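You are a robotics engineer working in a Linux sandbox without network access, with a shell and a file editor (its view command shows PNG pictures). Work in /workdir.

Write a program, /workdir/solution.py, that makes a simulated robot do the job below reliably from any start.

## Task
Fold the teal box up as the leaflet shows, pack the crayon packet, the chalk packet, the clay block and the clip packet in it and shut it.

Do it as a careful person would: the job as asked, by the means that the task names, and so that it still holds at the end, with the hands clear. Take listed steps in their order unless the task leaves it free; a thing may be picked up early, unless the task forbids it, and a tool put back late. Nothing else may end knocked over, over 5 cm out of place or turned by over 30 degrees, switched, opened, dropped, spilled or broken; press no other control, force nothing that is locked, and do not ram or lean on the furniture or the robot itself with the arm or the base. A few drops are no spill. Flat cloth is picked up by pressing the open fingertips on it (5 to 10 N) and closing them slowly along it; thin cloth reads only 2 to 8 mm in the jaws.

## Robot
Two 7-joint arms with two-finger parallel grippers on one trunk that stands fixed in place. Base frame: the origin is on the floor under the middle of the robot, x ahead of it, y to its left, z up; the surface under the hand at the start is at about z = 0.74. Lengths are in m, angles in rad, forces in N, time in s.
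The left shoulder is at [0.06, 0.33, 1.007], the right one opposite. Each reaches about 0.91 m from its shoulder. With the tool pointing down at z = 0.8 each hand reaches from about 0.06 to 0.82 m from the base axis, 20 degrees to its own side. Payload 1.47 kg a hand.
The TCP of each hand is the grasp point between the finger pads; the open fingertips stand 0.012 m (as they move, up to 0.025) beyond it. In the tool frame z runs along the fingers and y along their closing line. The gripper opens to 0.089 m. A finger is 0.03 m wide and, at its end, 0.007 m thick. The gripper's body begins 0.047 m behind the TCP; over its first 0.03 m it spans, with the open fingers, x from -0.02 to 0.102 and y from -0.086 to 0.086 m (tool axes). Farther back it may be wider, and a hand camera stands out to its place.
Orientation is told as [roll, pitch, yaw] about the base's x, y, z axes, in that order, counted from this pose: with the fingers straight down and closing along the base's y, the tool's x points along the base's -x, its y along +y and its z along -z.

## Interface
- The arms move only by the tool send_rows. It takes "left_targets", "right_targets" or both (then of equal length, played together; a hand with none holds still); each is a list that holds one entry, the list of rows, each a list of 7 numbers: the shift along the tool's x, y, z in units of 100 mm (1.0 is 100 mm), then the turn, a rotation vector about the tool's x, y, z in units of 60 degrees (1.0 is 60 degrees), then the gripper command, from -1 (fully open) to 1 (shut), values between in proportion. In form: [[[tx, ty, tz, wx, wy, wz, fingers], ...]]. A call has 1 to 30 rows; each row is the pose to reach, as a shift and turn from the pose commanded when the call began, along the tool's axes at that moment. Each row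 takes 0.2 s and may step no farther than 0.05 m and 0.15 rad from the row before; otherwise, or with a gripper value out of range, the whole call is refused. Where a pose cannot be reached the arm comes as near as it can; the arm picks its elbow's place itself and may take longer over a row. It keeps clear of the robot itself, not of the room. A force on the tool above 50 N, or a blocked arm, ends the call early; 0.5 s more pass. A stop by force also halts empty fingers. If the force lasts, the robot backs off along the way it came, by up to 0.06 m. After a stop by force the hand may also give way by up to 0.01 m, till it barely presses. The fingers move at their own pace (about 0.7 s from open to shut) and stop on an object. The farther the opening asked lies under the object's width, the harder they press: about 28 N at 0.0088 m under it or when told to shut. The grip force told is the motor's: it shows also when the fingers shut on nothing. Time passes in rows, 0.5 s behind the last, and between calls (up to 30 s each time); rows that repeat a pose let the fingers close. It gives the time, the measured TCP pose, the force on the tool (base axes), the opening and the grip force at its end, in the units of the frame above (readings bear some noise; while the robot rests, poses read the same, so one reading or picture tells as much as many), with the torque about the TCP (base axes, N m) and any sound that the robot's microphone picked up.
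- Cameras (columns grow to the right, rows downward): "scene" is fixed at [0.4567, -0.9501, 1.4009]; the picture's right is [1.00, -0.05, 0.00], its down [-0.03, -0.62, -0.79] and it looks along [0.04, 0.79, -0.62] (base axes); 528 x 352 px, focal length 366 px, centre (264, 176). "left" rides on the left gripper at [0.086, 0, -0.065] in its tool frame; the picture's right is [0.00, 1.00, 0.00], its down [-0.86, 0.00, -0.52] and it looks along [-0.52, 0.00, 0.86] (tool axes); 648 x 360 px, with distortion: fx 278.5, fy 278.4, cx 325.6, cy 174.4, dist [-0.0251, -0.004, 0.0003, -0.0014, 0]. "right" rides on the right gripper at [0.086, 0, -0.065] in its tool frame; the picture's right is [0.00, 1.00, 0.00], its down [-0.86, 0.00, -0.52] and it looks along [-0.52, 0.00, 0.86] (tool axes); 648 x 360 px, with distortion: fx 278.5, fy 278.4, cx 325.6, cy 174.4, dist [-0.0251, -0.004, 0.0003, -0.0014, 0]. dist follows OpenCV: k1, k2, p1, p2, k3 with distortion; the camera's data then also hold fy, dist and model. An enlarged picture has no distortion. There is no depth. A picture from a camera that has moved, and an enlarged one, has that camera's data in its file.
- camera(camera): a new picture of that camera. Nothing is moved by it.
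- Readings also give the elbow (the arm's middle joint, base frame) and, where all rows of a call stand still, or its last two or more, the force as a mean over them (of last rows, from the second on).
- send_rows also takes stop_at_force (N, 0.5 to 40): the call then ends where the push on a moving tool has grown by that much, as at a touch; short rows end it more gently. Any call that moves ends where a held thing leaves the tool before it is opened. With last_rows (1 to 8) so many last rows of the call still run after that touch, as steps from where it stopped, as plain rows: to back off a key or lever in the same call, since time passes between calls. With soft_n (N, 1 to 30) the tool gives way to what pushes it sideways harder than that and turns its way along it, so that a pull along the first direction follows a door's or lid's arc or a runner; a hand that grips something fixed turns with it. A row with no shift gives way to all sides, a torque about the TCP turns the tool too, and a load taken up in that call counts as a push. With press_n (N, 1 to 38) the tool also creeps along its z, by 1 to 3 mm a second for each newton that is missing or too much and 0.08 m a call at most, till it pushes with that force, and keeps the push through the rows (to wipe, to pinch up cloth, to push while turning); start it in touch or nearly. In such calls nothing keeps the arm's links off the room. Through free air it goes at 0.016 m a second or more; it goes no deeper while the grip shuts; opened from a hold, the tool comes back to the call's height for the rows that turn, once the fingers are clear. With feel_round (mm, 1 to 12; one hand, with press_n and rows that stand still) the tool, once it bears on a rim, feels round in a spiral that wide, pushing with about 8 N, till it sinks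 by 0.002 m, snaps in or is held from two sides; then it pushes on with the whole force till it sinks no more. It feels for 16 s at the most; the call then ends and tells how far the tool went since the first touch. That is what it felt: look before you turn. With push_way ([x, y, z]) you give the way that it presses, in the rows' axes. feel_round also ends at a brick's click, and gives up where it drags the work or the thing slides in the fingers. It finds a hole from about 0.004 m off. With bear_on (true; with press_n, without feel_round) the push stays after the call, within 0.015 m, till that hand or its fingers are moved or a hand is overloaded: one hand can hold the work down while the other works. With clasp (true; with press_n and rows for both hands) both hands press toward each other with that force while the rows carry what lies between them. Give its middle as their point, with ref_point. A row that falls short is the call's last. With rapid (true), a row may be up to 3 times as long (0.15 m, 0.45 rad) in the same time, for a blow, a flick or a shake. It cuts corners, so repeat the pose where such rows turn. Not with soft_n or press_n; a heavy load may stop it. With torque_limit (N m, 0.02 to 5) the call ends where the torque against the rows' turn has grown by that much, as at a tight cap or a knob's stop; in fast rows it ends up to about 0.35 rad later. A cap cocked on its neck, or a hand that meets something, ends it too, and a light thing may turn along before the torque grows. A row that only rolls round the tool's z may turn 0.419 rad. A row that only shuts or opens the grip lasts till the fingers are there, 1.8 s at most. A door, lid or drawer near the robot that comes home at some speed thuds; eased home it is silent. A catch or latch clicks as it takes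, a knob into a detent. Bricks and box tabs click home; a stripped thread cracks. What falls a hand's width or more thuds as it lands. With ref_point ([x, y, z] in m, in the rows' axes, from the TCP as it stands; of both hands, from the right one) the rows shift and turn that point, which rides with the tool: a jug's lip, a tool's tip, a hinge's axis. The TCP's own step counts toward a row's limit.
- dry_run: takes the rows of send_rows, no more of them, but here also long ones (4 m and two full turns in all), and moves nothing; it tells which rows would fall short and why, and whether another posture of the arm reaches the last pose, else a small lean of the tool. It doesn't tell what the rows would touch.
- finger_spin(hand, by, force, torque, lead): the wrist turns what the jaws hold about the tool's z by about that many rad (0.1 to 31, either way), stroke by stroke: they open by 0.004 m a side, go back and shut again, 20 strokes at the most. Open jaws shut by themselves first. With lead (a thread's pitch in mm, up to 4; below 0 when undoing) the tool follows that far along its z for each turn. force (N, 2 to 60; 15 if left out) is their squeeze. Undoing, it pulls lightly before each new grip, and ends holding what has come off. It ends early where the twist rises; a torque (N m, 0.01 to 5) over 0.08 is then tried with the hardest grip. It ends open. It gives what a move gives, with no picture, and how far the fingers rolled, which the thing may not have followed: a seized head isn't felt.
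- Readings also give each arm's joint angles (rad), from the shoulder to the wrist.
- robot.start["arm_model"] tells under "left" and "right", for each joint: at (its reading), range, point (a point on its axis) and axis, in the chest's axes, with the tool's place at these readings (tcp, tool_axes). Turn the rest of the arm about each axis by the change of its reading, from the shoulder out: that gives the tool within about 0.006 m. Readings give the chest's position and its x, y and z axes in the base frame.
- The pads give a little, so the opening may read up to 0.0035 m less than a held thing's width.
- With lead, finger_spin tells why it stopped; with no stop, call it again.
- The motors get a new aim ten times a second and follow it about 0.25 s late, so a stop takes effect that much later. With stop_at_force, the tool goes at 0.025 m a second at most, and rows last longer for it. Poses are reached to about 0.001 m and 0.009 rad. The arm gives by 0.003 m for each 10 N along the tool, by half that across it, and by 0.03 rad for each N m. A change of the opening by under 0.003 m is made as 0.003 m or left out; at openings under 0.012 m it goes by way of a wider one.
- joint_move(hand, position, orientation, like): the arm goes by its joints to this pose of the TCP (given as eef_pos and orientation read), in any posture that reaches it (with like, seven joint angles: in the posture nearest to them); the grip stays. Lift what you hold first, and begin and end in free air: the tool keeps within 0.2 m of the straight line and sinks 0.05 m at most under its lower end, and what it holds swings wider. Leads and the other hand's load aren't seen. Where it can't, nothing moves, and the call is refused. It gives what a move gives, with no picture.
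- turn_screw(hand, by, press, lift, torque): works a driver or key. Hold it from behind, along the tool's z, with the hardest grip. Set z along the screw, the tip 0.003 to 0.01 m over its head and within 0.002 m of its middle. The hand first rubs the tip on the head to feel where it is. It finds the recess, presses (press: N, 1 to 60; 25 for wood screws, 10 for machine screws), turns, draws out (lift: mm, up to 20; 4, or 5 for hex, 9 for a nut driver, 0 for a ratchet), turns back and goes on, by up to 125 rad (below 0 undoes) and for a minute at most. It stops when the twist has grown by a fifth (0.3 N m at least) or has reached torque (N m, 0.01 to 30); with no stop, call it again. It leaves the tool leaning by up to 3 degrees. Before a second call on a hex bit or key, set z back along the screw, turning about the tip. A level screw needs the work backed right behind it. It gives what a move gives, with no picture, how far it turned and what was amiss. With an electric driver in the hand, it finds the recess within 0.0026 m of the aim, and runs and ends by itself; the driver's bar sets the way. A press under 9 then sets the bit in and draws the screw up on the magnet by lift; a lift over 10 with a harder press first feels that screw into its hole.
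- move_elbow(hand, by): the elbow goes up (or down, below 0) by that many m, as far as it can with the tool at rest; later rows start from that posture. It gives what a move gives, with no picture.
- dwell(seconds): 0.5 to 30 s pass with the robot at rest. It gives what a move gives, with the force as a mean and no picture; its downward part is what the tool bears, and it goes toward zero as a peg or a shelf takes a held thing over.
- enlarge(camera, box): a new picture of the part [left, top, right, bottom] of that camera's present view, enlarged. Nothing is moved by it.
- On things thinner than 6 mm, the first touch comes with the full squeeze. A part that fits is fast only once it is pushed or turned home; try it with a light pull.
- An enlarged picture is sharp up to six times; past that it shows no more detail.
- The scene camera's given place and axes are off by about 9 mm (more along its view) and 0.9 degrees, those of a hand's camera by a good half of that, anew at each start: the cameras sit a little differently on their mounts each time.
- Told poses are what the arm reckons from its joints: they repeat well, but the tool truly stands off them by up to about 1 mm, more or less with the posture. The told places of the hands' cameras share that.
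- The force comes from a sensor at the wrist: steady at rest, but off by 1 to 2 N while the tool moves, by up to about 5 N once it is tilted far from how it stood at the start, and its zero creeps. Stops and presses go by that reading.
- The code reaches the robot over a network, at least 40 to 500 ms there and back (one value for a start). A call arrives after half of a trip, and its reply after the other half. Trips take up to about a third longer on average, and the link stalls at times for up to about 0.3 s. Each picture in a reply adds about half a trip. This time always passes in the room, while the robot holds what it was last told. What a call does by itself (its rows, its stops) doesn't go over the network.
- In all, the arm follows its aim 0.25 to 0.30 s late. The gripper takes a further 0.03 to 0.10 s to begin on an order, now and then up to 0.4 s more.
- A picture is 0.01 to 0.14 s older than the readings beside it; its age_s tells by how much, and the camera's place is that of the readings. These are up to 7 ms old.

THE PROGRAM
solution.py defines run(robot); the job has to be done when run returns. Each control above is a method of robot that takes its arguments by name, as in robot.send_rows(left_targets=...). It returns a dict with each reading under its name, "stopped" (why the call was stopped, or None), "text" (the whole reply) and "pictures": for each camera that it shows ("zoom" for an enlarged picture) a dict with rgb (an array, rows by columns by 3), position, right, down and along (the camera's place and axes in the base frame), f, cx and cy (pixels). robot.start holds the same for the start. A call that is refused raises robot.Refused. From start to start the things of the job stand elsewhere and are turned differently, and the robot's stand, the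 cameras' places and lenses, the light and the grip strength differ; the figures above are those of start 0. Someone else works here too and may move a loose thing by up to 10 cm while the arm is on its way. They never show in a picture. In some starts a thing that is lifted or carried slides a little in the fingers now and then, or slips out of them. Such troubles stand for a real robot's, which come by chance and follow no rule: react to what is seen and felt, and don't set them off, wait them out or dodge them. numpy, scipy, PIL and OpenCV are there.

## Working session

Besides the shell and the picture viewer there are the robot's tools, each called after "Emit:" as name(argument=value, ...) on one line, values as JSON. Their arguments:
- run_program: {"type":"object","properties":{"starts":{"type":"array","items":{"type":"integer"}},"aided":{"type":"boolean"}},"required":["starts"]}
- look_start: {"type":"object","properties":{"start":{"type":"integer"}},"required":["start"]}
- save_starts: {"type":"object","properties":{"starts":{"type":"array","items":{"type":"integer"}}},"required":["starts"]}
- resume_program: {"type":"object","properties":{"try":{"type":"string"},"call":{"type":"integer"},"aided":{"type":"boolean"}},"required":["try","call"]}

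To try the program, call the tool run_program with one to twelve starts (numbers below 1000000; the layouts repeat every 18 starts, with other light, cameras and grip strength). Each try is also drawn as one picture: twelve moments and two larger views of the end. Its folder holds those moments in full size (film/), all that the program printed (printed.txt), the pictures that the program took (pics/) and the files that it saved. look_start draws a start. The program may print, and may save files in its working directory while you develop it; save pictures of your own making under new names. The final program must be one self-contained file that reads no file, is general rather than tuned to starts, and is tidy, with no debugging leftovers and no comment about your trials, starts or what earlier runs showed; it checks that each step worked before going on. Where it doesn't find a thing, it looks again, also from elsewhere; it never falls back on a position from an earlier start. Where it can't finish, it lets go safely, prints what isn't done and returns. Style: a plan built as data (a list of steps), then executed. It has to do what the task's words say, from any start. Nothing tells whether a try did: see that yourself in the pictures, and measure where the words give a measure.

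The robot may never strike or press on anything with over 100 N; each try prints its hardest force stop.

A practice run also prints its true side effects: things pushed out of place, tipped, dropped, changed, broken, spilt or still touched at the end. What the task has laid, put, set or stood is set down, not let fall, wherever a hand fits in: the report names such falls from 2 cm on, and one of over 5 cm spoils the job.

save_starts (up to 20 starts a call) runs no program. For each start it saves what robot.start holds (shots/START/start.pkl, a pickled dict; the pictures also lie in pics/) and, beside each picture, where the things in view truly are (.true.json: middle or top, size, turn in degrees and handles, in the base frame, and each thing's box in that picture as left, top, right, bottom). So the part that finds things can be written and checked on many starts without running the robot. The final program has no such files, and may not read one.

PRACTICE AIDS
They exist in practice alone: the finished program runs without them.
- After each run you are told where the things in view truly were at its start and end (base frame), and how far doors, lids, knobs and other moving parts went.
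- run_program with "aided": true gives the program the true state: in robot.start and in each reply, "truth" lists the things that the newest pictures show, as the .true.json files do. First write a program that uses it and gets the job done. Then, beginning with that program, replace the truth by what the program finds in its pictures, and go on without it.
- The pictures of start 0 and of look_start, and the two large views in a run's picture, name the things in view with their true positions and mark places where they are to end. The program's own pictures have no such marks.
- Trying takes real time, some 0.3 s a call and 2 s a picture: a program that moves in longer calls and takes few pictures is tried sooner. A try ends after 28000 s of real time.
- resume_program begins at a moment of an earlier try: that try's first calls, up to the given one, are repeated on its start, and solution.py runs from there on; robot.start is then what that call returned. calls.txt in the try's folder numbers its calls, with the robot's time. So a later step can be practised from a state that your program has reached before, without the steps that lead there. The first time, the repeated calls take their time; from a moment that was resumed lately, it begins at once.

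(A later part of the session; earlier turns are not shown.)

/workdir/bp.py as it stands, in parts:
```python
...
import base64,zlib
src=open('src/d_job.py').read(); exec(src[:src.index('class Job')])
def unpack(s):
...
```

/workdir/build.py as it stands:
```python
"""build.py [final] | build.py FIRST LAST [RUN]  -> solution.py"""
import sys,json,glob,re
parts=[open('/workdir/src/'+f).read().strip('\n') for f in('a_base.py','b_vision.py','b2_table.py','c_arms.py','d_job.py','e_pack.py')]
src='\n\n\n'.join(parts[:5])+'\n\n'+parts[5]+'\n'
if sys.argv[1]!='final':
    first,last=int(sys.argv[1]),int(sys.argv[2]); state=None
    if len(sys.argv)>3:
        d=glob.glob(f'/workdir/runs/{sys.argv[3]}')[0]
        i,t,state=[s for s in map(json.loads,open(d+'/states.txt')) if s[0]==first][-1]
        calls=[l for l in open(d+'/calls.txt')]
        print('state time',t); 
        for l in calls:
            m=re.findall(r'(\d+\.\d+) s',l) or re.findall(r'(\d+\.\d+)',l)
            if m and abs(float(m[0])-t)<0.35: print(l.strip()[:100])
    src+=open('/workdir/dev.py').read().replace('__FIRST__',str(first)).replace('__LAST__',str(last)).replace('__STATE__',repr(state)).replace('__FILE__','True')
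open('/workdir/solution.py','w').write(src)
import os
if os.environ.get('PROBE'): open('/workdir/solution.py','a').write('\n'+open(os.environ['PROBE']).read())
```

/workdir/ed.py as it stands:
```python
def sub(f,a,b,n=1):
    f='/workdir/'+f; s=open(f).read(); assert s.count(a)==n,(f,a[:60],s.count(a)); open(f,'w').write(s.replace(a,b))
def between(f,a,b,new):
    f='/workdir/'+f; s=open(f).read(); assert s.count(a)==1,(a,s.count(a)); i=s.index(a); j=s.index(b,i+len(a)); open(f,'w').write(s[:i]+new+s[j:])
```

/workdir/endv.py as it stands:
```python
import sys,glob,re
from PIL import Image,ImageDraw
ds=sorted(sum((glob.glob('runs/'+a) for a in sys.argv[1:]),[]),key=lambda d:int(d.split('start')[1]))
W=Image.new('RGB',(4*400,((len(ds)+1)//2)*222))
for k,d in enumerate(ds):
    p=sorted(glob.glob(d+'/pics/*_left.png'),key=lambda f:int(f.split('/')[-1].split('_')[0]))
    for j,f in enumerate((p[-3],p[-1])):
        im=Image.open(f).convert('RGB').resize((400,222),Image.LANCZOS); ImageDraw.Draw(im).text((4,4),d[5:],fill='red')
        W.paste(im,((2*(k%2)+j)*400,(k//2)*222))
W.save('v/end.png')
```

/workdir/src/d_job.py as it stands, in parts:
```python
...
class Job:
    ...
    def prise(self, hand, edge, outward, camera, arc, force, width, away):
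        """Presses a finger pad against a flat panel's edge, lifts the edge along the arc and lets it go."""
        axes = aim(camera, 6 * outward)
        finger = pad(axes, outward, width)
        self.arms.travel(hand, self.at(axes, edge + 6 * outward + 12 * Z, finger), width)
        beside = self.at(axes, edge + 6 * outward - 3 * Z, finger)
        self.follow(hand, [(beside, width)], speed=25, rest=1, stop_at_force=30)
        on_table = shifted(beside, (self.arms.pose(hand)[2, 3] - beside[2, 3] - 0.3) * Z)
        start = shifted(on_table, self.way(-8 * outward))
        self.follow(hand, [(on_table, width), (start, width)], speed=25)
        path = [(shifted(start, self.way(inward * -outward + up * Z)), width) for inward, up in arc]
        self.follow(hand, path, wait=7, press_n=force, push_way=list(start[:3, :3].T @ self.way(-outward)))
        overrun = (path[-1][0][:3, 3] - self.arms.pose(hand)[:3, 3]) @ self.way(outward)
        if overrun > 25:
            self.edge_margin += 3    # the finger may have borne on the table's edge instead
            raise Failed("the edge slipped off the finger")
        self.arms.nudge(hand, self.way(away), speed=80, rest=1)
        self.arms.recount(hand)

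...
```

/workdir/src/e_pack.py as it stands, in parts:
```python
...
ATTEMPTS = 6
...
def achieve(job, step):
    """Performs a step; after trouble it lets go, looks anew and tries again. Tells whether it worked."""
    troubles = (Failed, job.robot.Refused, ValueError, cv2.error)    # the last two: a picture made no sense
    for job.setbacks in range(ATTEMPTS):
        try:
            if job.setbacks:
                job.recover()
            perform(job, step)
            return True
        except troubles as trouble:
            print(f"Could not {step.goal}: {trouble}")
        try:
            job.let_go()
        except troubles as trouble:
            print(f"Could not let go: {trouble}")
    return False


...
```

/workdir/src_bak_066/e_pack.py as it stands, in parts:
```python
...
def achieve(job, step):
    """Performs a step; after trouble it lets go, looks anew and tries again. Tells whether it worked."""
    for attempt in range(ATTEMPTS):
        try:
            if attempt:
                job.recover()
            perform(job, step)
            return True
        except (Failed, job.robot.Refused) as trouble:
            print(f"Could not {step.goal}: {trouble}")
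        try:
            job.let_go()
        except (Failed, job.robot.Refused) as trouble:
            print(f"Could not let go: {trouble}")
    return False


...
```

```bash
cd /workdir && awk '/STEP 9/{p=1} p' runs/079_start96/log.txt | cut -c1-130; echo; awk '$2>370 && $2<520' runs/076_start96/calls.txt | awk '{printf "%s@%s%s ", $1,$2,($4=="camera"?"C":"")}'; ls runs/076_start96/pics/*.png | sort | sed -n 30,42p | xargs -n1 basename | tr '\n' ' '
```

```text
 389 STEP 9 roll the inner wall down #166
 395    roll_front:1172 l -0.2 98.6 60.3 w52.7 F -1 1 1   fw79 wt47
 398    roll_front:1173 l 0.3 74.1 9.0 w32.5 F -0 -0 4 off3  rfe90 fw90 wt98 iw54 ls90 lfe92
 400    roll_front:1178 l 0.5 76.6 7.9 w27.5 F -2 1 6 off3  iw61
 402    roll_front:1178 l 0.4 78.6 8.2 w24.5 F 0 -2 4 off3  wt91 iw71 lfe90
 403    roll_front:1178 l 0.3 80.5 8.1 w20.0 F -0 -1 3   wt81 iw87
 405    roll_front:1178 l 0.1 86.1 8.5 w9.2 F 2 -1 -3 off3  wt71 iw109
 406    roll_front:1181 l -0.2 82.5 13.7 w30.5 F -0 0 0   wt77 iw102
 408    roll_front:1182 l -0.2 82.8 79.6 w30.5 F -1 0 0   
 410  LOOK #31 477.1 -115.9 358.6 | 0.1 -1.9 -0.4 | e0.82 m0 rs90/90 fw88/90 wt85/78 iw94/101
 416     >> heard: click, click
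 416    roll_front:1189 l 0.1 80.9 56.4 w61.2 F -4 3 9 off4  wt82 iw98
 418    roll_front:1189 l 0.6 80.7 56.0 w62.5 F -6 5 18 off10  wt86 iw93
 419     >> held thing in row 3 (left hand): 
 421    _after_stop:661 r -1.1 -41.1 8.5 w31.2 F -3 -2 30 off15  
 422    _play:649 l 0.1 82.0 86.4 w60.0 F -1 0 0   
 422    roll_front:1192 l 0.1 82.0 86.4 w60.0 F -1 0 0   
 425  LOOK #32 476.8 -115.5 358.8 | -0.2 -1.5 -0.2 | e0.79 m0 fw88/90

158@370.4 159@374.9 160@379.5 161@382.1 162@383.6 163@385.6 164@385.9C 165@388.5 166@391.5 167@395.4 168@396.8 169@398.2 170@400.3 171@401.7 172@402.9 173@404.9 174@407.1 175@407.4C 176@411.3 177@412.9 178@414.4 179@415.9 180@417.8 181@419.0 182@420.0 183@423.9 184@424.2C 185@426.3 186@427.3 187@428.8 188@430.4 189@432.3 190@435.0 191@435.2C 192@440.0 193@440.3C 194@445.2 195@448.4 196@450.9 197@454.5 198@456.8 199@457.1C 200@458.9 201@460.8 202@461.0C 203@464.9 204@466.7 205@468.3 206@468.6C 207@472.0 208@475.1 209@478.9 210@480.4 211@481.9 212@483.3 213@484.6 214@486.4 215@488.6 216@489.0C 217@492.9 218@494.6 219@496.0 220@497.8 221@499.2 222@500.3 223@504.1 224@504.4C 225@506.4 226@508.0 227@510.3 228@511.6 229@511.9C 230@514.0 231@517.5 232@517.8C 180_left.png 185_left.png 201_left.png 213_left.png 222_left.png 230_left.png 232_right.png 239_right.png 242_left.png 246_left.png 257_left.png 265_left.png 271_right.png 
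```

```bash
cd /workdir && cat > e1.py <<'E'
from ed import sub
sub('src/d_job.py','''            self.edge_margin += 3    # the finger may have borne on the table's edge instead
''','''            self.edge_margin = min(self.edge_margin + 3, 21)    # the finger may have met the table's edge
''')
sub('src/e_pack.py','''    for job.setbacks in range(ATTEMPTS):
        try:
            if job.setbacks:
''','''    for attempt in range(ATTEMPTS):
        job.setbacks = attempt
        try:
            if attempt:
''')
E
PYTHONPATH=. python3 e1.py; python3 build.py final; python3 -m py_compile solution.py && grep -n "DEV\|truth\|open(" solution.py; awk 'length>120' solution.py; diff final_075.py solution.py | grep -c '^>'; cp solution.py final_080.py; rm -rf src_bak_080; cp -r src src_bak_080
```

```text
15
```

Emit:
run_program(starts=[134,152,99,100,101,102,103,104,105,106], aided=false)

```text
start 134: the program ran to its end; ended at 805 s after 421 calls; force stops 0; side effects: none; picture: runs/080_start134/film.png
truly, at the start (base frame, m): teal box middle [0.392, -0.173, 0.741], turned -172.0 degrees; crayon packet middle [0.466, 0.224, 0.757], turned 129.0 degrees; teal box inside top [0.392, -0.175, 0.743], turned -172.0 degrees; chalk packet middle [0.41, 0.294, 0.759], turned 129.0 degrees; clay block middle [0.365, 0.143, 0.758], turned 129.0 degrees; clip packet middle [0.308, 0.213, 0.758], turned 129.0 degrees; teal box left front ear middle [0.503, -0.044, 0.741], turned to -0.0 degrees (shut 90.0, open 0.0); teal box left side middle [0.519, -0.155, 0.741], turned to 0.0 degrees (shut 90.0, open 0.0); teal box front wall middle [0.376, -0.061, 0.741], turned to -0.0 degrees (shut 90.0, open 0.0); teal box wall top middle [0.372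, -0.031, 0.741], turned to -0.0 degrees (shut 90.0, open 0.0); teal box inner wall middle [0.368, -0.002, 0.741], turned to -0.0 degrees (shut 90.0, open 0.0); order board middle [0.387, 0.219, 0.744], turned 129.0 degrees; teal box left back ear middle [0.534, -0.267, 0.741], turned to 0.0 degrees (shut 90.0, open 0.0); teal box back wall middle [0.408, -0.285, 0.741], turned to -0.0 degrees (shut 90.0, open 0.0); box leaflet middle [0.671, -0.289, 0.873], turned -89.0 degrees; teal box right front ear middle [0.25, -0.079, 0.741], turned to -0.0 degrees (shut 90.0, open 0.0)
truly, at the end (base frame, m): teal box middle [0.383, -0.164, 0.741], turned -169.0 degrees; teal box wall top middle [0.367, -0.082, 0.795], turned to 86.0 degrees (shut 90.0, open 0.0); teal box front wall middle [0.366, -0.078, 0.768], turned to 89.5 degrees (shut 90.0, open 0.0); teal box inner wall middle [0.367, -0.085, 0.769], turned to 93.2 degrees (shut 90.0, open 0.0); teal box lid flap middle [0.368, -0.09, 0.767], turned to 85.6 degrees (shut 90.0, open 0.0); teal box lid middle [0.385, -0.17, 0.792], turned to 94.2 degrees (shut 90.0, open 0.0); teal box left lid wing middle [0.478, -0.149, 0.771], turned to 94.5 degrees (shut 90.0, open 0.0); teal box left side middle [0.483, -0.143, 0.768], turned to 89.6 degrees (shut 90.0, open 0.0); teal box right lid wing middle [0.29, -0.187, 0.771], turned to 91.8 degrees (shut 90.0, open 0.0); teal box right side middle [0.284, -0.184, 0.768], turned to 89.9 degrees (shut 90.0, open 0.0); teal box back wall middle [0.401, -0.249, 0.768], turned to 87.7 degrees (shut 90.0, open 0.0); order board middle [0.387, 0.219, 0.744], turned 129.0 degrees; box leaflet middle [0.671, -0.289, 0.873], turned -89.0 degrees; practice cloth middle [0.56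, -0.738, 0.755], its own corners [[0.473, -0.671, 0.76], [0.452, -0.806, 0.742], [0.638, -0.794, 0.752], [0.658, -0.691, 0.741]], 31% lying open
truly, parts that move: teal box left front ear turns from 90 (shut) to 0 (open) degrees: -0 at the start, -27.9 to 149 on the way, 89.6 at the end; teal box left side turns from 90 (shut) to 0 (open) degrees: 0 at the start, 0 to 146.7 on the way, 89.6 at the end; teal box front wall turns from 90 (shut) to 0 (open) degrees: -0 at the start, -0.3 to 90.5 on the way, 89.5 at the end; teal box wall top turns from 90 (shut) to 0 (open) degrees: -0 at the start, -0.3 to 97.8 on the way, 86 at the end; teal box inner wall turns from 90 (shut) to 0 (open) degrees: -0 at the start, -3.8 to 108.6 on the way, 93.2 at the end; teal box left back ear turns from 90 (shut) to 0 (open) degrees: 0 at the start, -27.9 to 150 on the way, 89.5 at the end; teal box back wall turns from 90 (shut) to 0 (open) degrees: -0 at the start, -0.5 to 90.5 on the way, 87.7 at the end; teal box right front ear turns from 90 (shut) to 0 (open) degrees: -0 at the start, -39.6 to 149 on the way, 89.6 at the end
Could not pack the crayon packet: the packet is not in the fingers
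The box is folded, packed and shut.

start 152: the program ran to its end; ended at 891 s after 428 calls; force stops 0; side effects: none; picture: runs/080_start152/film.png
truly, at the start (base frame, m): teal box middle [0.392, -0.173, 0.741], turned -172.0 degrees; crayon packet middle [0.466, 0.224, 0.757], turned 129.0 degrees; teal box inside top [0.392, -0.175, 0.743], turned -172.0 degrees; chalk packet middle [0.41, 0.294, 0.759], turned 129.0 degrees; clay block middle [0.365, 0.143, 0.758], turned 129.0 degrees; clip packet middle [0.308, 0.213, 0.758], turned 129.0 degrees; order board middle [0.387, 0.219, 0.744], turned 129.0 degrees; teal box front wall middle [0.376, -0.061, 0.741], turned to -0.0 degrees (shut 90.0, open 0.0); teal box wall top middle [0.372, -0.031, 0.741], turned to -0.0 degrees (shut 90.0, open 0.0); teal box inner wall middle [0.368, -0.002, 0.741], turned to -0.0 degrees (shut 90.0, open 0.0); teal box right front ear middle [0.25, -0.079, 0.741], turned to -0.0 degrees (shut 90.0, open 0.0); teal box left front ear middle [0.503, -0.044, 0.741], turned to -0.0 degrees (shut 90.0, open 0.0); teal box right side middle [0.265, -0.191, 0.741], turned to 0.0 degrees (shut 90.0, open 0.0); teal box left side middle [0.519, -0.155, 0.741], turned to 0.0 degrees (shut 90.0, open 0.0); teal box back wall middle [0.408, -0.285, 0.741], turned to -0.0 degrees (shut 90.0, open 0.0); teal box right back ear middle [0.281, -0.302, 0.741], turned to 0.0 degrees (shut 90.0, open 0.0)
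truly, at the end (base frame, m): teal box wall top middle [0.373, -0.078, 0.795], turned to 87.8 degrees (shut 90.0, open 0.0); teal box front wall middle [0.372, -0.075, 0.768], turned to 89.5 degrees (shut 90.0, open 0.0); teal box inner wall middle [0.374, -0.082, 0.769], turned to 91.4 degrees (shut 90.0, open 0.0); teal box lid flap middle [0.375, -0.086, 0.766], turned to 85.2 degrees (shut 90.0, open 0.0); teal box lid middle [0.392, -0.167, 0.791], turned to 94.5 degrees (shut 90.0, open 0.0); teal box left side middle [0.49, -0.138, 0.768], turned to 89.7 degrees (shut 90.0, open 0.0); teal box left lid wing middle [0.486, -0.144, 0.77], turned to 92.0 degrees (shut 90.0, open 0.0); teal box right lid wing middle [0.297, -0.185, 0.77], turned to 91.5 degrees (shut 90.0, open 0.0); teal box right side middle [0.291, -0.181, 0.768], turned to 89.7 degrees (shut 90.0, open 0.0); teal box back wall middle [0.409, -0.245, 0.768], turned to 87.8 degrees (shut 90.0, open 0.0); order board middle [0.387, 0.219, 0.744], turned 129.0 degrees; box leaflet middle [0.673, -0.289, 0.873], turned -89.0 degrees; practice cloth middle [0.56, -0.738, 0.755], its own corners [[0.473, -0.671, 0.76], [0.452, -0.806, 0.742], [0.638, -0.794, 0.752], [0.658, -0.691, 0.741]], 31% lying open
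truly, parts that move: teal box front wall turns from 90 (shut) to 0 (open) degrees: -0 at the start, -0.2 to 90.5 on the way, 89.5 at the end; teal box wall top turns from 90 (shut) to 0 (open) degrees: -0 at the start, -0.3 to 97.5 on the way, 87.8 at the end; teal box inner wall turns from 90 (shut) to 0 (open) degrees: -0 at the start, -3.1 to 109.6 on the way, 91.4 at the end; teal box right front ear turns from 90 (shut) to 0 (open) degrees: -0 at the start, -39.3 to 149.7 on the way, 89.6 at the end; teal box left front ear turns from 90 (shut) to 0 (open) degrees: -0 at the start, -24.2 to 150 on the way, 89.6 at the end; teal box right side turns from 90 (shut) to 0 (open) degrees: 0 at the start, 0 to 149.5 on the way, 89.7 at the end; teal box left side turns from 90 (shut) to 0 (open) degrees: 0 at the start, 0 to 145 on the way, 89.7 at the end; teal box back wall turns from 90 (shut) to 0 (open) degrees: -0 at the start, -0.7 to 90.5 on the way, 87.8 at the end
Could not fold the front wall up: the box does not look as expected
The box is folded, packed and shut.

start 99: the program ran to its end; ended at 936 s after 405 calls; force stops 1, the hardest at 50 N; side effects: none; picture: runs/080_start99/film.png
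truly, at the start (base frame, m): teal box middle [0.515, -0.069, 0.741], turned 179.0 degrees; crayon packet middle [0.727, 0.292, 0.757], turned 118.0 degrees; teal box inside top [0.515, -0.071, 0.743], turned 179.0 degrees; chalk packet middle [0.686, 0.371, 0.759], turned 118.0 degrees; clay block middle [0.612, 0.231, 0.758], turned 118.0 degrees; clip packet middle [0.57, 0.311, 0.758], turned 118.0 degrees; teal box right side middle [0.387, -0.066, 0.741], turned to 0.0 degrees (shut 90.0, open 0.0); teal box back wall middle [0.512, -0.182, 0.741], turned to -0.0 degrees (shut 90.0, open 0.0); teal box right back ear middle [0.384, -0.178, 0.741], turned to 0.0 degrees (shut 90.0, open 0.0); teal box front wall middle [0.518, 0.044, 0.741], turned to -0.0 degrees (shut 90.0, open 0.0); teal box right front ear middle [0.39, 0.047, 0.741], turned to -0.0 degrees (shut 90.0, open 0.0); teal box wall top middle [0.519, 0.074, 0.741], turned to -0.0 degrees (shut 90.0, open 0.0); teal box left side middle [0.643, -0.072, 0.741], turned to 0.0 degrees (shut 90.0, open 0.0); teal box inner wall middle [0.519, 0.103, 0.741], turned to -0.0 degrees (shut 90.0, open 0.0); teal box left back ear middle [0.64, -0.185, 0.741], turned to 0.0 degrees (shut 90.0, open 0.0); teal box left front ear middle [0.646, 0.04, 0.741], turned to -0.0 degrees (shut 90.0, open 0.0)
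truly, at the end (base frame, m): teal box wall top middle [0.499, -0.002, 0.795], turned to 85.7 degrees (shut 90.0, open 0.0); teal box front wall middle [0.498, 0.001, 0.768], turned to 89.5 degrees (shut 90.0, open 0.0); teal box inner wall middle [0.499, -0.006, 0.769], turned to 93.6 degrees (shut 90.0, open 0.0); teal box lid flap middle [0.499, -0.011, 0.766], turned to 85.2 degrees (shut 90.0, open 0.0); teal box lid middle [0.506, -0.093, 0.791], turned to 94.6 degrees (shut 90.0, open 0.0); teal box left side middle [0.607, -0.077, 0.768], turned to 89.7 degrees (shut 90.0, open 0.0); teal box left lid wing middle [0.603, -0.082, 0.77], turned to 89.3 degrees (shut 90.0, open 0.0); teal box right lid wing middle [0.409, -0.098, 0.77], turned to 88.1 degrees (shut 90.0, open 0.0); teal box right side middle [0.404, -0.094, 0.768], turned to 89.7 degrees (shut 90.0, open 0.0); teal box back wall middle [0.513, -0.173, 0.768], turned to 87.7 degrees (shut 90.0, open 0.0); order board middle [0.649, 0.301, 0.744], turned 118.0 degrees; box leaflet middle [0.867, -0.204, 0.873], turned -98.0 degrees
truly, parts that move: teal box right side turns from 90 (shut) to 0 (open) degrees: 0 at the start, 0 to 148.8 on the way, 89.7 at the end; teal box back wall turns from 90 (shut) to 0 (open) degrees: -0 at the start, -0.6 to 90.5 on the way, 87.7 at the end; teal box right back ear turns from 90 (shut) to 0 (open) degrees: 0 at the start, -36.2 to 150.3 on the way, 89.5 at the end; teal box front wall turns from 90 (shut) to 0 (open) degrees: -0 at the start, -0.5 to 90.5 on the way, 89.5 at the end; teal box right front ear turns from 90 (shut) to 0 (open) degrees: -0 at the start, -36.3 to 148.8 on the way, 89.6 at the end; teal box wall top turns from 90 (shut) to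 0 (open) degrees: -0 at the start, -0.2 to 97.9 on the way, 85.7 at the end; teal box left side turns from 90 (shut) to 0 (open) degrees: 0 at the start, 0 to 144.7 on the way, 89.7 at the end; teal box inner wall turns from 90 (shut) to 0 (open) degrees: -0 at the start, -3 to 108.9 on the way, 93.6 at the end
Could not fold the right side up: the edge slipped off the finger
The box is folded, packed and shut.

start 100: the program ran to its end; ended at 788 s after 413 calls; force stops 0; side effects: none; picture: runs/080_start100/film.png
truly, at the start (base frame, m): teal box middle [0.45, -0.154, 0.741], turned -161.0 degrees; crayon packet middle [0.69, 0.14, 0.757], turned 66.0 degrees; teal box inside top [0.45, -0.155, 0.743], turned -161.0 degrees; chalk packet middle [0.726, 0.223, 0.759], turned 66.0 degrees; clay block middle [0.57, 0.192, 0.758], turned 66.0 degrees; clip packet middle [0.607, 0.275, 0.758], turned 66.0 degrees; teal box front wall middle [0.413, -0.046, 0.741], turned to -0.0 degrees (shut 90.0, open 0.0); teal box wall top middle [0.404, -0.018, 0.741], turned to -0.0 degrees (shut 90.0, open 0.0); teal box inner wall middle [0.394, 0.01, 0.741], turned to -0.0 degrees (shut 90.0, open 0.0); teal box right front ear middle [0.292, -0.088, 0.741], turned to -0.0 degrees (shut 90.0, open 0.0); teal box right side middle [0.328, -0.195, 0.741], turned to 0.0 degrees (shut 90.0, open 0.0); teal box left front ear middle [0.535, -0.006, 0.741], turned to -0.0 degrees (shut 90.0, open 0.0); teal box left side middle [0.571, -0.113, 0.741], turned to 0.0 degrees (shut 90.0, open 0.0); teal box back wall middle [0.486, -0.261, 0.741], turned to -0.0 degrees (shut 90.0, open 0.0); teal box right back ear middle [0.364, -0.301, 0.741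], turned to 0.0 degrees (shut 90.0, open 0.0); teal box left back ear middle [0.607, -0.219, 0.741], turned to 0.0 degrees (shut 90.0, open 0.0)
truly, at the end (base frame, m): teal box wall top middle [0.481, -0.015, 0.795], turned to 84.3 degrees (shut 90.0, open 0.0); teal box front wall middle [0.481, -0.012, 0.768], turned to 89.5 degrees (shut 90.0, open 0.0); teal box inner wall middle [0.482, -0.019, 0.769], turned to 94.9 degrees (shut 90.0, open 0.0); teal box lid flap middle [0.482, -0.024, 0.766], turned to 85.3 degrees (shut 90.0, open 0.0); teal box lid middle [0.486, -0.106, 0.791], turned to 94.5 degrees (shut 90.0, open 0.0); teal box left side middle [0.587, -0.093, 0.768], turned to 89.7 degrees (shut 90.0, open 0.0); teal box left lid wing middle [0.582, -0.098, 0.77], turned to 93.7 degrees (shut 90.0, open 0.0); order board middle [0.648, 0.207, 0.744], turned 66.0 degrees; teal box right side middle [0.384, -0.105, 0.768], turned to 89.7 degrees (shut 90.0, open 0.0); teal box back wall middle [0.491, -0.186, 0.768], turned to 87.8 degrees (shut 90.0, open 0.0); box leaflet middle [0.823, -0.235, 0.873], turned -73.0 degrees
truly, parts that move: teal box front wall turns from 90 (shut) to 0 (open) degrees: -0 at the start, -0.4 to 90.5 on the way, 89.5 at the end; teal box wall top turns from 90 (shut) to 0 (open) degrees: -0 at the start, -0.3 to 97.8 on the way, 84.3 at the end; teal box inner wall turns from 90 (shut) to 0 (open) degrees: -0 at the start, -1.3 to 109.7 on the way, 94.9 at the end; teal box right front ear turns from 90 (shut) to 0 (open) degrees: -0 at the start, -26.9 to 149.8 on the way, 89.6 at the end; teal box right side turns from 90 (shut) to 0 (open) degrees: 0 at the start, 0 to 145.9 on the way, 89.7 at the end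; teal box left front ear turns from 90 (shut) to 0 (open) degrees: -0 at the start, -27.9 to 149.7 on the way, 89.6 at the end; teal box left side turns from 90 (shut) to 0 (open) degrees: 0 at the start, 0 to 146.7 on the way, 89.7 at the end; teal box back wall turns from 90 (shut) to 0 (open) degrees: -0 at the start, -0.6 to 90.5 on the way, 87.8 at the end
Could not fold the front wall up: the box does not look as expected
Could not pack the clay block: the packet is not in the fingers
The box is folded, packed and shut.

start 101: the program ran to its end; ended at 804 s after 384 calls; force stops 0; side effects: none; picture: runs/080_start101/film.png
truly, at the start (base frame, m): teal box middle [0.49, -0.276, 0.741], turned 180.0 degrees; crayon packet middle [0.437, 0.079, 0.757], turned -88.0 degrees; teal box inside top [0.49, -0.277, 0.743], turned 180.0 degrees; chalk packet middle [0.441, -0.011, 0.759], turned -88.0 degrees; clay block middle [0.567, 0.084, 0.758], turned -88.0 degrees; clip packet middle [0.571, -0.006, 0.758], turned -88.0 degrees; teal box right side middle [0.362, -0.275, 0.741], turned to 0.0 degrees (shut 90.0, open 0.0); teal box back wall middle [0.489, -0.389, 0.741], turned to -0.0 degrees (shut 90.0, open 0.0); order board middle [0.504, 0.036, 0.744], turned -88.0 degrees; teal box right back ear middle [0.361, -0.387, 0.741], turned to 0.0 degrees (shut 90.0, open 0.0); teal box front wall middle [0.49, -0.162, 0.741], turned to -0.0 degrees (shut 90.0, open 0.0); teal box right front ear middle [0.362, -0.162, 0.741], turned to -0.0 degrees (shut 90.0, open 0.0); teal box left side middle [0.618, -0.276, 0.741], turned to 0.0 degrees (shut 90.0, open 0.0); teal box wall top middle [0.49, -0.132, 0.741], turned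 to -0.0 degrees (shut 90.0, open 0.0); teal box left back ear middle [0.617, -0.389, 0.741], turned to 0.0 degrees (shut 90.0, open 0.0); teal box inner wall middle [0.491, -0.103, 0.741], turned to -0.0 degrees (shut 90.0, open 0.0)
truly, at the end (base frame, m): teal box wall top middle [0.427, -0.086, 0.795], turned to 87.5 degrees (shut 90.0, open 0.0); teal box front wall middle [0.427, -0.083, 0.768], turned to 89.5 degrees (shut 90.0, open 0.0); teal box inner wall middle [0.427, -0.09, 0.769], turned to 91.7 degrees (shut 90.0, open 0.0); teal box lid flap middle [0.428, -0.094, 0.766], turned to 86.1 degrees (shut 90.0, open 0.0); order board middle [0.504, 0.036, 0.744], turned -88.0 degrees; teal box lid middle [0.434, -0.176, 0.791], turned to 93.8 degrees (shut 90.0, open 0.0); teal box left side middle [0.535, -0.161, 0.768], turned to 89.6 degrees (shut 90.0, open 0.0); teal box left lid wing middle [0.53, -0.166, 0.77], turned to 91.0 degrees (shut 90.0, open 0.0); teal box right side middle [0.332, -0.177, 0.768], turned to 89.8 degrees (shut 90.0, open 0.0); teal box back wall middle [0.44, -0.256, 0.768], turned to 88.5 degrees (shut 90.0, open 0.0); box leaflet middle [0.741, -0.37, 0.873], turned -93.0 degrees
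truly, parts that move: teal box right side turns from 90 (shut) to 0 (open) degrees: 0 at the start, 0 to 153.1 on the way, 89.8 at the end; teal box back wall turns from 90 (shut) to 0 (open) degrees: -0 at the start, -0.7 to 90.5 on the way, 88.5 at the end; teal box right back ear turns from 90 (shut) to 0 (open) degrees: 0 at the start, -52.7 to 150.4 on the way, 89.5 at the end; teal box front wall turns from 90 (shut) to 0 (open) degrees: -0 at the start, -0.6 to 90.5 on the way, 89.5 at the end; teal box right front ear turns from 90 (shut) to 0 (open) degrees: -0 at the start, -52.7 to 148.8 on the way, 89.6 at the end; teal box left side turns from 90 (shut) to 0 (open) degrees: 0 at the start, 0 to 146.6 on the way, 89.6 at the end; teal box wall top turns from 90 (shut) to 0 (open) degrees: -0 at the start, -0.2 to 97.7 on the way, 87.5 at the end; teal box left back ear turns from 90 (shut) to 0 (open) degrees: 0 at the start, -27.9 to 150.1 on the way, 89.5 at the end
The box is folded, packed and shut.

start 102: the program ran to its end; ended at 744 s after 385 calls; force stops 0; side effects: none; picture: runs/080_start102/film.png
truly, at the start (base frame, m): teal box middle [0.533, -0.158, 0.741], turned 177.0 degrees; crayon packet middle [0.473, 0.252, 0.757], turned -117.0 degrees; teal box inside top [0.533, -0.16, 0.743], turned 177.0 degrees; chalk packet middle [0.433, 0.172, 0.759], turned -117.0 degrees; clay block middle [0.589, 0.194, 0.758], turned -117.0 degrees; clip packet middle [0.549, 0.114, 0.758], turned -117.0 degrees; teal box right side middle [0.405, -0.151, 0.741], turned to 0.0 degrees (shut 90.0, open 0.0); teal box right front ear middle [0.411, -0.039, 0.741], turned to -0.0 degrees (shut 90.0, open 0.0); teal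 box front wall middle [0.539, -0.045, 0.741], turned to -0.0 degrees (shut 90.0, open 0.0); order board middle [0.511, 0.183, 0.744], turned -117.0 degrees; teal box wall top middle [0.541, -0.015, 0.741], turned to -0.0 degrees (shut 90.0, open 0.0); teal box right back ear middle [0.399, -0.264, 0.741], turned to 0.0 degrees (shut 90.0, open 0.0); teal box back wall middle [0.527, -0.271, 0.741], turned to -0.0 degrees (shut 90.0, open 0.0); teal box inner wall middle [0.542, 0.014, 0.741], turned to -0.0 degrees (shut 90.0, open 0.0); teal box left side middle [0.661, -0.165, 0.741], turned to 0.0 degrees (shut 90.0, open 0.0); teal box left front ear middle [0.667, -0.053, 0.741], turned to -0.0 degrees (shut 90.0, open 0.0)
truly, at the end (base frame, m): teal box wall top middle [0.494, -0.01, 0.795], turned to 85.8 degrees (shut 90.0, open 0.0); teal box front wall middle [0.494, -0.007, 0.768], turned to 89.5 degrees (shut 90.0, open 0.0); teal box inner wall middle [0.494, -0.014, 0.769], turned to 93.4 degrees (shut 90.0, open 0.0); teal box lid flap middle [0.495, -0.018, 0.766], turned to 87.3 degrees (shut 90.0, open 0.0); teal box lid middle [0.501, -0.099, 0.791], turned to 92.8 degrees (shut 90.0, open 0.0); teal box left lid wing middle [0.597, -0.088, 0.77], turned to 92.7 degrees (shut 90.0, open 0.0); teal box left side middle [0.602, -0.085, 0.768], turned to 89.5 degrees (shut 90.0, open 0.0); order board middle [0.511, 0.183, 0.744], turned -117.0 degrees; teal box right lid wing middle [0.405, -0.105, 0.77], turned to 91.2 degrees (shut 90.0, open 0.0); teal box right side middle [0.4, -0.102, 0.768], turned to 89.5 degrees (shut 90.0, open 0.0); teal box back wall middle [0.508, -0.18, 0.768], turned to 89.6 degrees (shut 90.0, open 0.0); box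 leaflet middle [0.842, -0.149, 0.873], turned -97.0 degrees
truly, parts that move: teal box right side turns from 90 (shut) to 0 (open) degrees: 0 at the start, 0 to 146.7 on the way, 89.5 at the end; teal box right front ear turns from 90 (shut) to 0 (open) degrees: -0 at the start, -27.9 to 148.9 on the way, 89.6 at the end; teal box front wall turns from 90 (shut) to 0 (open) degrees: -0 at the start, -0.2 to 90.5 on the way, 89.5 at the end; teal box wall top turns from 90 (shut) to 0 (open) degrees: -0 at the start, -0.3 to 97.7 on the way, 85.8 at the end; teal box right back ear turns from 90 (shut) to 0 (open) degrees: 0 at the start, -27.9 to 150.4 on the way, 89.6 at the end; teal box back wall turns from 90 (shut) to 0 (open) degrees: -0 at the start, -0.8 to 90.5 on the way, 89.6 at the end; teal box inner wall turns from 90 (shut) to 0 (open) degrees: -0 at the start, -1.4 to 109.2 on the way, 93.4 at the end; teal box left side turns from 90 (shut) to 0 (open) degrees: 0 at the start, 0 to 145 on the way, 89.5 at the end
The box is folded, packed and shut.

start 103: the program ran to its end; ended at 759 s after 379 calls; force stops 0; side effects: none; picture: runs/080_start103/film.png
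truly, at the start (base frame, m): teal box middle [0.571, -0.254, 0.741], turned -169.0 degrees; crayon packet middle [0.702, 0.025, 0.757], turned 91.0 degrees; teal box inside top [0.571, -0.256, 0.743], turned -169.0 degrees; chalk packet middle [0.701, 0.115, 0.759], turned 91.0 degrees; clay block middle [0.572, 0.024, 0.758], turned 91.0 degrees; clip packet middle [0.571, 0.114, 0.758], turned 91.0 degrees; order board middle [0.636, 0.069, 0.744], turned 91.0 degrees; teal box right side middle [0.445, -0.279, 0.741], turned to 0.0 degrees (shut 90.0, open 0.0); teal box right front ear middle [0.424, -0.169, 0.741], turned to -0.0 degrees (shut 90.0, open 0.0); teal box inner wall middle [0.538, -0.085, 0.741], turned to -0.0 degrees (shut 90.0, open 0.0); teal box right back ear middle [0.467, -0.389, 0.741], turned to 0.0 degrees (shut 90.0, open 0.0); teal box wall top middle [0.543, -0.114, 0.741], turned to -0.0 degrees (shut 90.0, open 0.0); teal box front wall middle [0.549, -0.143, 0.741], turned to -0.0 degrees (shut 90.0, open 0.0); teal box back wall middle [0.593, -0.365, 0.741], turned to -0.0 degrees (shut 90.0, open 0.0); teal box right lid wing middle [0.499, -0.497, 0.741], turned to 0.0 degrees (shut 90.0, open 0.0); teal box left front ear middle [0.675, -0.119, 0.741], turned to -0.0 degrees (shut 90.0, open 0.0)
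truly, at the end (base frame, m): teal box middle [0.47, -0.132, 0.741], turned -179.0 degrees; teal box wall top middle [0.469, -0.049, 0.795], turned to 83.7 degrees (shut 90.0, open 0.0); teal box front wall middle [0.469, -0.045, 0.768], turned to 89.5 degrees (shut 90.0, open 0.0); teal box inner wall middle [0.469, -0.053, 0.769], turned to 95.5 degrees (shut 90.0, open 0.0); teal box lid flap middle [0.469, -0.057, 0.767], turned to 86.3 degrees (shut 90.0, open 0.0); teal box lid middle [0.47, -0.139, 0.792], turned to 93.6 degrees (shut 90.0, open 0.0); teal box left lid wing middle [0.567, -0.134, 0.771], turned to 92.2 degrees (shut 90.0, open 0.0); teal box left side middle [0.572, -0.131, 0.768], turned to 89.5 degrees (shut 90.0, open 0.0); order board middle [0.636, 0.069, 0.744], turned 91.0 degrees; teal box right lid wing middle [0.375, -0.138, 0.771], turned to 93.2 degrees (shut 90.0, open 0.0); teal box right side middle [0.369, -0.134, 0.768], turned to 89.5 degrees (shut 90.0, open 0.0); teal box back wall middle [0.472, -0.22, 0.768], turned to 88.3 degrees (shut 90.0, open 0.0); box leaflet middle [0.859, -0.26, 0.873], turned -81.0 degrees
truly, parts that move: teal box right side turns from 90 (shut) to 0 (open) degrees: 0 at the start, 0 to 147.6 on the way, 89.5 at the end; teal box right front ear turns from 90 (shut) to 0 (open) degrees: -0 at the start, -30.9 to 150 on the way, 89.6 at the end; teal box inner wall turns from 90 (shut) to 0 (open) degrees: -0 at the start, -3.4 to 109.1 on the way, 95.5 at the end; teal box right back ear turns from 90 (shut) to 0 (open) degrees: 0 at the start, -30.9 to 150 on the way, 89.5 at the end; teal box wall top turns from 90 (shut) to 0 (open) degrees: -0 at the start, -0.3 to 97.5 on the way,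 83.7 at the end; teal box front wall turns from 90 (shut) to 0 (open) degrees: -0 at the start, -0.3 to 90.5 on the way, 89.5 at the end; teal box back wall turns from 90 (shut) to 0 (open) degrees: -0 at the start, -0.3 to 90.5 on the way, 88.3 at the end; teal box right lid wing turns from 90 (shut) to 0 (open) degrees: 0 at the start, 0 to 159.1 on the way, 93.2 at the end
The box is folded, packed and shut.

start 104: the program ran to its end; ended at 871 s after 378 calls; force stops 0; side effects: none; picture: runs/080_start104/film.png
truly, at the start (base frame, m): teal box middle [0.499, -0.067, 0.741], turned 160.0 degrees; crayon packet middle [0.492, 0.221, 0.757], turned -8.0 degrees; teal box inside top [0.499, -0.069, 0.743], turned 160.0 degrees; chalk packet middle [0.581, 0.208, 0.759], turned -8.0 degrees; clay block middle [0.511, 0.349, 0.758], turned -8.0 degrees; clip packet middle [0.6, 0.336, 0.758], turned -8.0 degrees; order board middle [0.546, 0.279, 0.744], turned -8.0 degrees; teal box right side middle [0.379, -0.024, 0.741], turned to 0.0 degrees (shut 90.0, open 0.0); teal box right back ear middle [0.34, -0.129, 0.741], turned to 0.0 degrees (shut 90.0, open 0.0); teal box back wall middle [0.46, -0.174, 0.741], turned to -0.0 degrees (shut 90.0, open 0.0); teal box right front ear middle [0.418, 0.082, 0.741], turned to -0.0 degrees (shut 90.0, open 0.0); teal box inner wall middle [0.558, 0.095, 0.741], turned to -0.0 degrees (shut 90.0, open 0.0); teal box right lid wing middle [0.312, -0.238, 0.741], turned to 0.0 degrees (shut 90.0, open 0.0); teal box front wall middle [0.538, 0.039, 0.741], turned to -0.0 degrees (shut 90.0, open 0.0); teal box wall top middle [0.548, 0.067, 0.741], turned to -0.0 degrees (shut 90.0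, open 0.0); teal box lid middle [0.423, -0.275, 0.741], turned to 0.0 degrees (shut 90.0, open 0.0)
truly, at the end (base frame, m): teal box middle [0.49, -0.103, 0.741], turned -179.0 degrees; teal box wall top middle [0.488, -0.02, 0.795], turned to 86.2 degrees (shut 90.0, open 0.0); teal box front wall middle [0.488, -0.016, 0.768], turned to 89.5 degrees (shut 90.0, open 0.0); teal box inner wall middle [0.488, -0.023, 0.769], turned to 93.0 degrees (shut 90.0, open 0.0); teal box lid flap middle [0.488, -0.028, 0.767], turned to 85.6 degrees (shut 90.0, open 0.0); teal box lid middle [0.49, -0.11, 0.792], turned to 94.2 degrees (shut 90.0, open 0.0); teal box left lid wing middle [0.585, -0.105, 0.771], turned to 94.6 degrees (shut 90.0, open 0.0); teal box left side middle [0.591, -0.101, 0.768], turned to 89.6 degrees (shut 90.0, open 0.0); teal box right side middle [0.388, -0.105, 0.768], turned to 90.0 degrees (shut 90.0, open 0.0); teal box back wall middle [0.491, -0.191, 0.768], turned to 87.7 degrees (shut 90.0, open 0.0); order board middle [0.546, 0.279, 0.744], turned -8.0 degrees; box leaflet middle [0.798, -0.173, 0.873], turned -92.0 degrees; practice cloth middle [0.66, -0.688, 0.755], its own corners [[0.573, -0.621, 0.76], [0.552, -0.756, 0.742], [0.738, -0.744, 0.752], [0.758, -0.641, 0.741]], 31% lying open
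truly, parts that move: teal box right side turns from 90 (shut) to 0 (open) degrees: 0 at the start, 0 to 155.8 on the way, 90 at the end; teal box right back ear turns from 90 (shut) to 0 (open) degrees: 0 at the start, -61.8 to 149.8 on the way, 89.5 at the end; teal box back wall turns from 90 (shut) to 0 (open) degrees: -0 at the start, -0.6 to 90.5 on the way, 87.7 at the end; teal box right front ear turns from 90 (shut) to 0 (open) degrees: -0 at the start, -61.9 to 149.4 on the way, 89.6 at the end; teal box inner wall turns from 90 (shut) to 0 (open) degrees: -0 at the start, -3 to 108.5 on the way, 93 at the end; teal box right lid wing turns from 90 (shut) to 0 (open) degrees: 0 at the start, 0 to 156.5 on the way, 91.9 at the end; teal box front wall turns from 90 (shut) to 0 (open) degrees: -0 at the start, -0.8 to 90.5 on the way, 89.5 at the end; teal box wall top turns from 90 (shut) to 0 (open) degrees: -0 at the start, -0.3 to 97.8 on the way, 86.2 at the end
The box is folded, packed and shut.

start 105: the program ran to its end; ended at 1145 s after 586 calls; force stops 5, the hardest at 56 N; side effects: none; picture: runs/080_start105/film.png
truly, at the start (base frame, m): teal box middle [0.421, -0.174, 0.741], turned 176.0 degrees; crayon packet middle [0.499, 0.286, 0.757], turned -88.0 degrees; teal box inside top [0.421, -0.176, 0.743], turned 176.0 degrees; chalk packet middle [0.502, 0.196, 0.759], turned -88.0 degrees; clay block middle [0.629, 0.29, 0.758], turned -88.0 degrees; clip packet middle [0.632, 0.2, 0.758], turned -88.0 degrees; teal box front wall middle [0.429, -0.061, 0.741], turned to -0.0 degrees (shut 90.0, open 0.0); teal box wall top middle [0.431, -0.031, 0.741], turned to -0.0 degrees (shut 90.0, open 0.0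); teal box inner wall middle [0.433, -0.002, 0.741], turned to -0.0 degrees (shut 90.0, open 0.0); teal box left front ear middle [0.556, -0.07, 0.741], turned to -0.0 degrees (shut 90.0, open 0.0); teal box left side middle [0.549, -0.183, 0.741], turned to 0.0 degrees (shut 90.0, open 0.0); teal box right front ear middle [0.301, -0.053, 0.741], turned to -0.0 degrees (shut 90.0, open 0.0); teal box right side middle [0.293, -0.165, 0.741], turned to 0.0 degrees (shut 90.0, open 0.0); teal box back wall middle [0.413, -0.287, 0.741], turned to -0.0 degrees (shut 90.0, open 0.0); teal box left back ear middle [0.541, -0.295, 0.741], turned to 0.0 degrees (shut 90.0, open 0.0); teal box right back ear middle [0.285, -0.277, 0.741], turned to 0.0 degrees (shut 90.0, open 0.0)
truly, at the end (base frame, m): teal box middle [0.461, -0.118, 0.741], turned -176.0 degrees; teal box wall top middle [0.456, -0.035, 0.795], turned to 86.1 degrees (shut 90.0, open 0.0); teal box front wall middle [0.456, -0.031, 0.768], turned to 89.5 degrees (shut 90.0, open 0.0); teal box inner wall middle [0.456, -0.039, 0.769], turned to 93.1 degrees (shut 90.0, open 0.0); teal box lid flap middle [0.457, -0.043, 0.766], turned to 85.3 degrees (shut 90.0, open 0.0); teal box lid middle [0.462, -0.125, 0.791], turned to 94.5 degrees (shut 90.0, open 0.0); teal box left side middle [0.563, -0.112, 0.768], turned to 89.7 degrees (shut 90.0, open 0.0); teal box left lid wing middle [0.557, -0.116, 0.77], turned to 94.3 degrees (shut 90.0, open 0.0); teal box right side middle [0.36, -0.125, 0.768], turned to 89.9 degrees (shut 90.0, open 0.0); teal box back wall middle [0.467, -0.206, 0.768], turned to 87.8 degrees (shut 90.0, open 0.0); order board middle [0.565, 0.243, 0.744], turned -88.0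 degrees; box leaflet middle [0.767, -0.214, 0.873], turned -107.0 degrees
truly, parts that move: teal box front wall turns from 90 (shut) to 0 (open) degrees: -0 at the start, -1 to 90.5 on the way, 89.5 at the end; teal box wall top turns from 90 (shut) to 0 (open) degrees: -0 at the start, -0.3 to 97.7 on the way, 86.1 at the end; teal box inner wall turns from 90 (shut) to 0 (open) degrees: -0 at the start, -1.1 to 109.6 on the way, 93.1 at the end; teal box left front ear turns from 90 (shut) to 0 (open) degrees: -0 at the start, -27.9 to 149.4 on the way, 89.6 at the end; teal box left side turns from 90 (shut) to 0 (open) degrees: 0 at the start, 0 to 146.5 on the way, 89.7 at the end; teal box right front ear turns from 90 (shut) to 0 (open) degrees: -0 at the start, -68.3 to 149.5 on the way, 89.6 at the end; teal box right side turns from 90 (shut) to 0 (open) degrees: 0 at the start, 0 to 157.8 on the way, 89.9 at the end; teal box back wall turns from 90 (shut) to 0 (open) degrees: -0 at the start, -1.4 to 90.5 on the way, 87.8 at the end
Could not fold the right side up: the right side stands at only 65 degrees
Could not fold the right side up: the right hand was stopped: stopped in row 16 (right hand): the force on the tool passed its limit at 56 N (the readings are from after the stop); the commanded pose is now the measured one
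Could not fold the right side up: the right hand was stopped: stopped in row 11 (right hand): the force on the tool passed its limit at 51 N (the readings are from after the stop); the commanded pose is now the measured one
Could not fold the right side up: the edge slipped off the finger
Could not fold the front wall up: the box does not look as expected
Could not fold the front wall up: the box does not look as expected
Could not pack the crayon packet: a finger landed on something
The box is folded, packed and shut.

start 106: the program ran to its end; ended at 794 s after 378 calls; force stops 0; side effects: none; picture: runs/080_start106/film.png
truly, at the start (base frame, m): teal box middle [0.508, -0.237, 0.741], turned 149.0 degrees; crayon packet middle [0.68, 0.138, 0.757], turned 95.0 degrees; teal box inside top [0.507, -0.239, 0.743], turned 149.0 degrees; chalk packet middle [0.672, 0.228, 0.759], turned 95.0 degrees; clay block middle [0.551, 0.127, 0.758], turned 95.0 degrees; clip packet middle [0.543, 0.216, 0.758], turned 95.0 degrees; teal box left side middle [0.618, -0.303, 0.741], turned to 0.0 degrees (shut 90.0, open 0.0); teal box left back ear middle [0.56, -0.399, 0.741], turned to 0.0 degrees (shut 90.0, open 0.0); teal box left front ear middle [0.675, -0.206, 0.741], turned to -0.0 degrees (shut 90.0, open 0.0); teal box back wall middle [0.45, -0.335, 0.741], turned to -0.0 degrees (shut 90.0, open 0.0); teal box front wall middle [0.566, -0.14, 0.741], turned to -0.0 degrees (shut 90.0, open 0.0); box leaflet middle [0.819, -0.183, 0.873], turned -93.0 degrees; teal box wall top middle [0.581, -0.114, 0.741], turned to -0.0 degrees (shut 90.0, open 0.0); teal box left lid wing middle [0.494, -0.49, 0.741], turned to 0.0 degrees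 (shut 90.0, open 0.0); teal box inner wall middle [0.596, -0.089, 0.741], turned to -0.0 degrees (shut 90.0, open 0.0); teal box lid middle [0.395, -0.427, 0.741], turned to 0.0 degrees (shut 90.0, open 0.0)
truly, at the end (base frame, m): teal box wall top middle [0.49, -0.021, 0.795], turned to 84.3 degrees (shut 90.0, open 0.0); teal box front wall middle [0.49, -0.017, 0.768], turned to 89.5 degrees (shut 90.0, open 0.0); teal box inner wall middle [0.49, -0.025, 0.769], turned to 94.9 degrees (shut 90.0, open 0.0); teal box lid flap middle [0.49, -0.029, 0.766], turned to 85.9 degrees (shut 90.0, open 0.0); teal box lid middle [0.491, -0.111, 0.791], turned to 94.0 degrees (shut 90.0, open 0.0); teal box left side middle [0.593, -0.103, 0.768], turned to 89.6 degrees (shut 90.0, open 0.0); teal box left lid wing middle [0.587, -0.107, 0.77], turned to 92.7 degrees (shut 90.0, open 0.0); order board middle [0.612, 0.177, 0.744], turned 95.0 degrees; teal box right side middle [0.39, -0.106, 0.768], turned to 89.7 degrees (shut 90.0, open 0.0); teal box back wall middle [0.493, -0.192, 0.768], turned to 88.3 degrees (shut 90.0, open 0.0); box leaflet middle [0.819, -0.183, 0.873], turned -93.0 degrees
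truly, parts that move: teal box left side turns from 90 (shut) to 0 (open) degrees: 0 at the start, 0 to 145.7 on the way, 89.6 at the end; teal box left back ear turns from 90 (shut) to 0 (open) degrees: 0 at the start, -26.2 to 150.1 on the way, 89.5 at the end; teal box left front ear turns from 90 (shut) to 0 (open) degrees: -0 at the start, -26.3 to 149.6 on the way, 89.6 at the end; teal box back wall turns from 90 (shut) to 0 (open) degrees: -0 at the start, -0.3 to 90.5 on the way, 88.3 at the end; teal box front wall turns from 90 (shut) to 0 (open) degrees: -0 at the start, -0.3 to 90.5 on the way, 89.5 at the end; teal box wall top turns from 90 (shut) to 0 (open) degrees: -0 at the start, -0.3 to 97.3 on the way, 84.3 at the end; teal box left lid wing turns from 90 (shut) to 0 (open) degrees: 0 at the start, 0 to 158.4 on the way, 92.7 at the end; teal box inner wall turns from 90 (shut) to 0 (open) degrees: -0 at the start, -1.2 to 109.6 on the way, 94.9 at the end
The box is folded, packed and shut.
```

```bash
cd /workdir && python3 endv.py '080_*'; python3 -c "
from PIL import Image
im=Image.open('v/end.png'); im.resize((1200,im.height*3//4)).save('v/end.png')"; awk '$2<420' runs/080_start105/calls.txt | awk '{printf "%s@%.0f%s ", $1,$2,($4=="camera"?"C":($4=="send_rows"?"":substr($4,1,1)))}'; ls runs/080_start105/film
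```

```text
1@5 2@6 3@6C 4@12 5@13 6@13C 7@16 8@16C 9@19 10@19C 11@22 12@23C 13@26 14@26C 15@30 16@30C 17@35 18@36 19@37C 20@40 21@40C 22@43 23@44 24@44C 25@46 26@49 27@49C 28@52 29@54 30@56 31@56C 32@58 33@60 34@61 35@62 36@66 37@67 38@69 39@70 40@71 41@75 42@83d 43@86 44@89 45@91 46@91C 47@93 48@94 49@95 50@97 51@98 52@103 53@103C 54@107 55@107C 56@110 57@110C 58@114 59@116 60@117C 61@118 62@122 63@126 64@130j 65@134 66@134 67@134C 68@138 69@140 70@141 71@142C 72@144 73@146 74@147 75@149 76@151 77@153 78@155 79@156 80@157 81@161 82@162 83@164 84@165 85@167 86@168 87@170 88@174 89@175C 90@180 91@180C 92@182 93@182C 94@186 95@188 96@188C 97@191 98@192 99@195 100@196 101@198 102@203 103@205 104@206 105@209 106@209C 107@210 108@214 109@214C 110@218 111@219 112@221 113@221C 114@223 115@225 116@228 117@229 118@231 119@232 120@234 121@235 122@237 123@241 124@241C 125@246 126@246C 127@248 128@248C 129@252 130@254 131@254C 132@257 133@258 134@261 135@262 136@264 137@265 138@267 139@269 140@271 141@271C 142@273 143@276 144@279 145@283j 146@286 147@286C 148@290 149@292 150@294 151@294C 152@296 153@298 154@300 155@301 156@305 157@307 158@308 159@310 160@311 161@313 162@317 163@317C 164@321 165@322C 166@324 167@324C 168@328 169@330 170@330C 171@332 172@335 173@335C 174@339 175@341 176@342 177@342C 178@345 179@347 180@350 181@351 182@352 183@361d 184@364 185@366 186@368 187@368C 188@370 189@372 190@373 191@375 192@375C 193@378 194@380 195@381 196@381C 197@383 198@385 199@387 200@388 201@392 202@394 203@395 204@398 205@407d 206@410 207@412 208@414 209@414C 210@416 211@417 212@419 00_0s.png
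01_43s.png
02_83s.png
03_126s.png
04_180s.png
05_254s.png
06_361s.png
07_514s.png
08_714s.png
09_839s.png
10_980s.png
11_1145s.png
```

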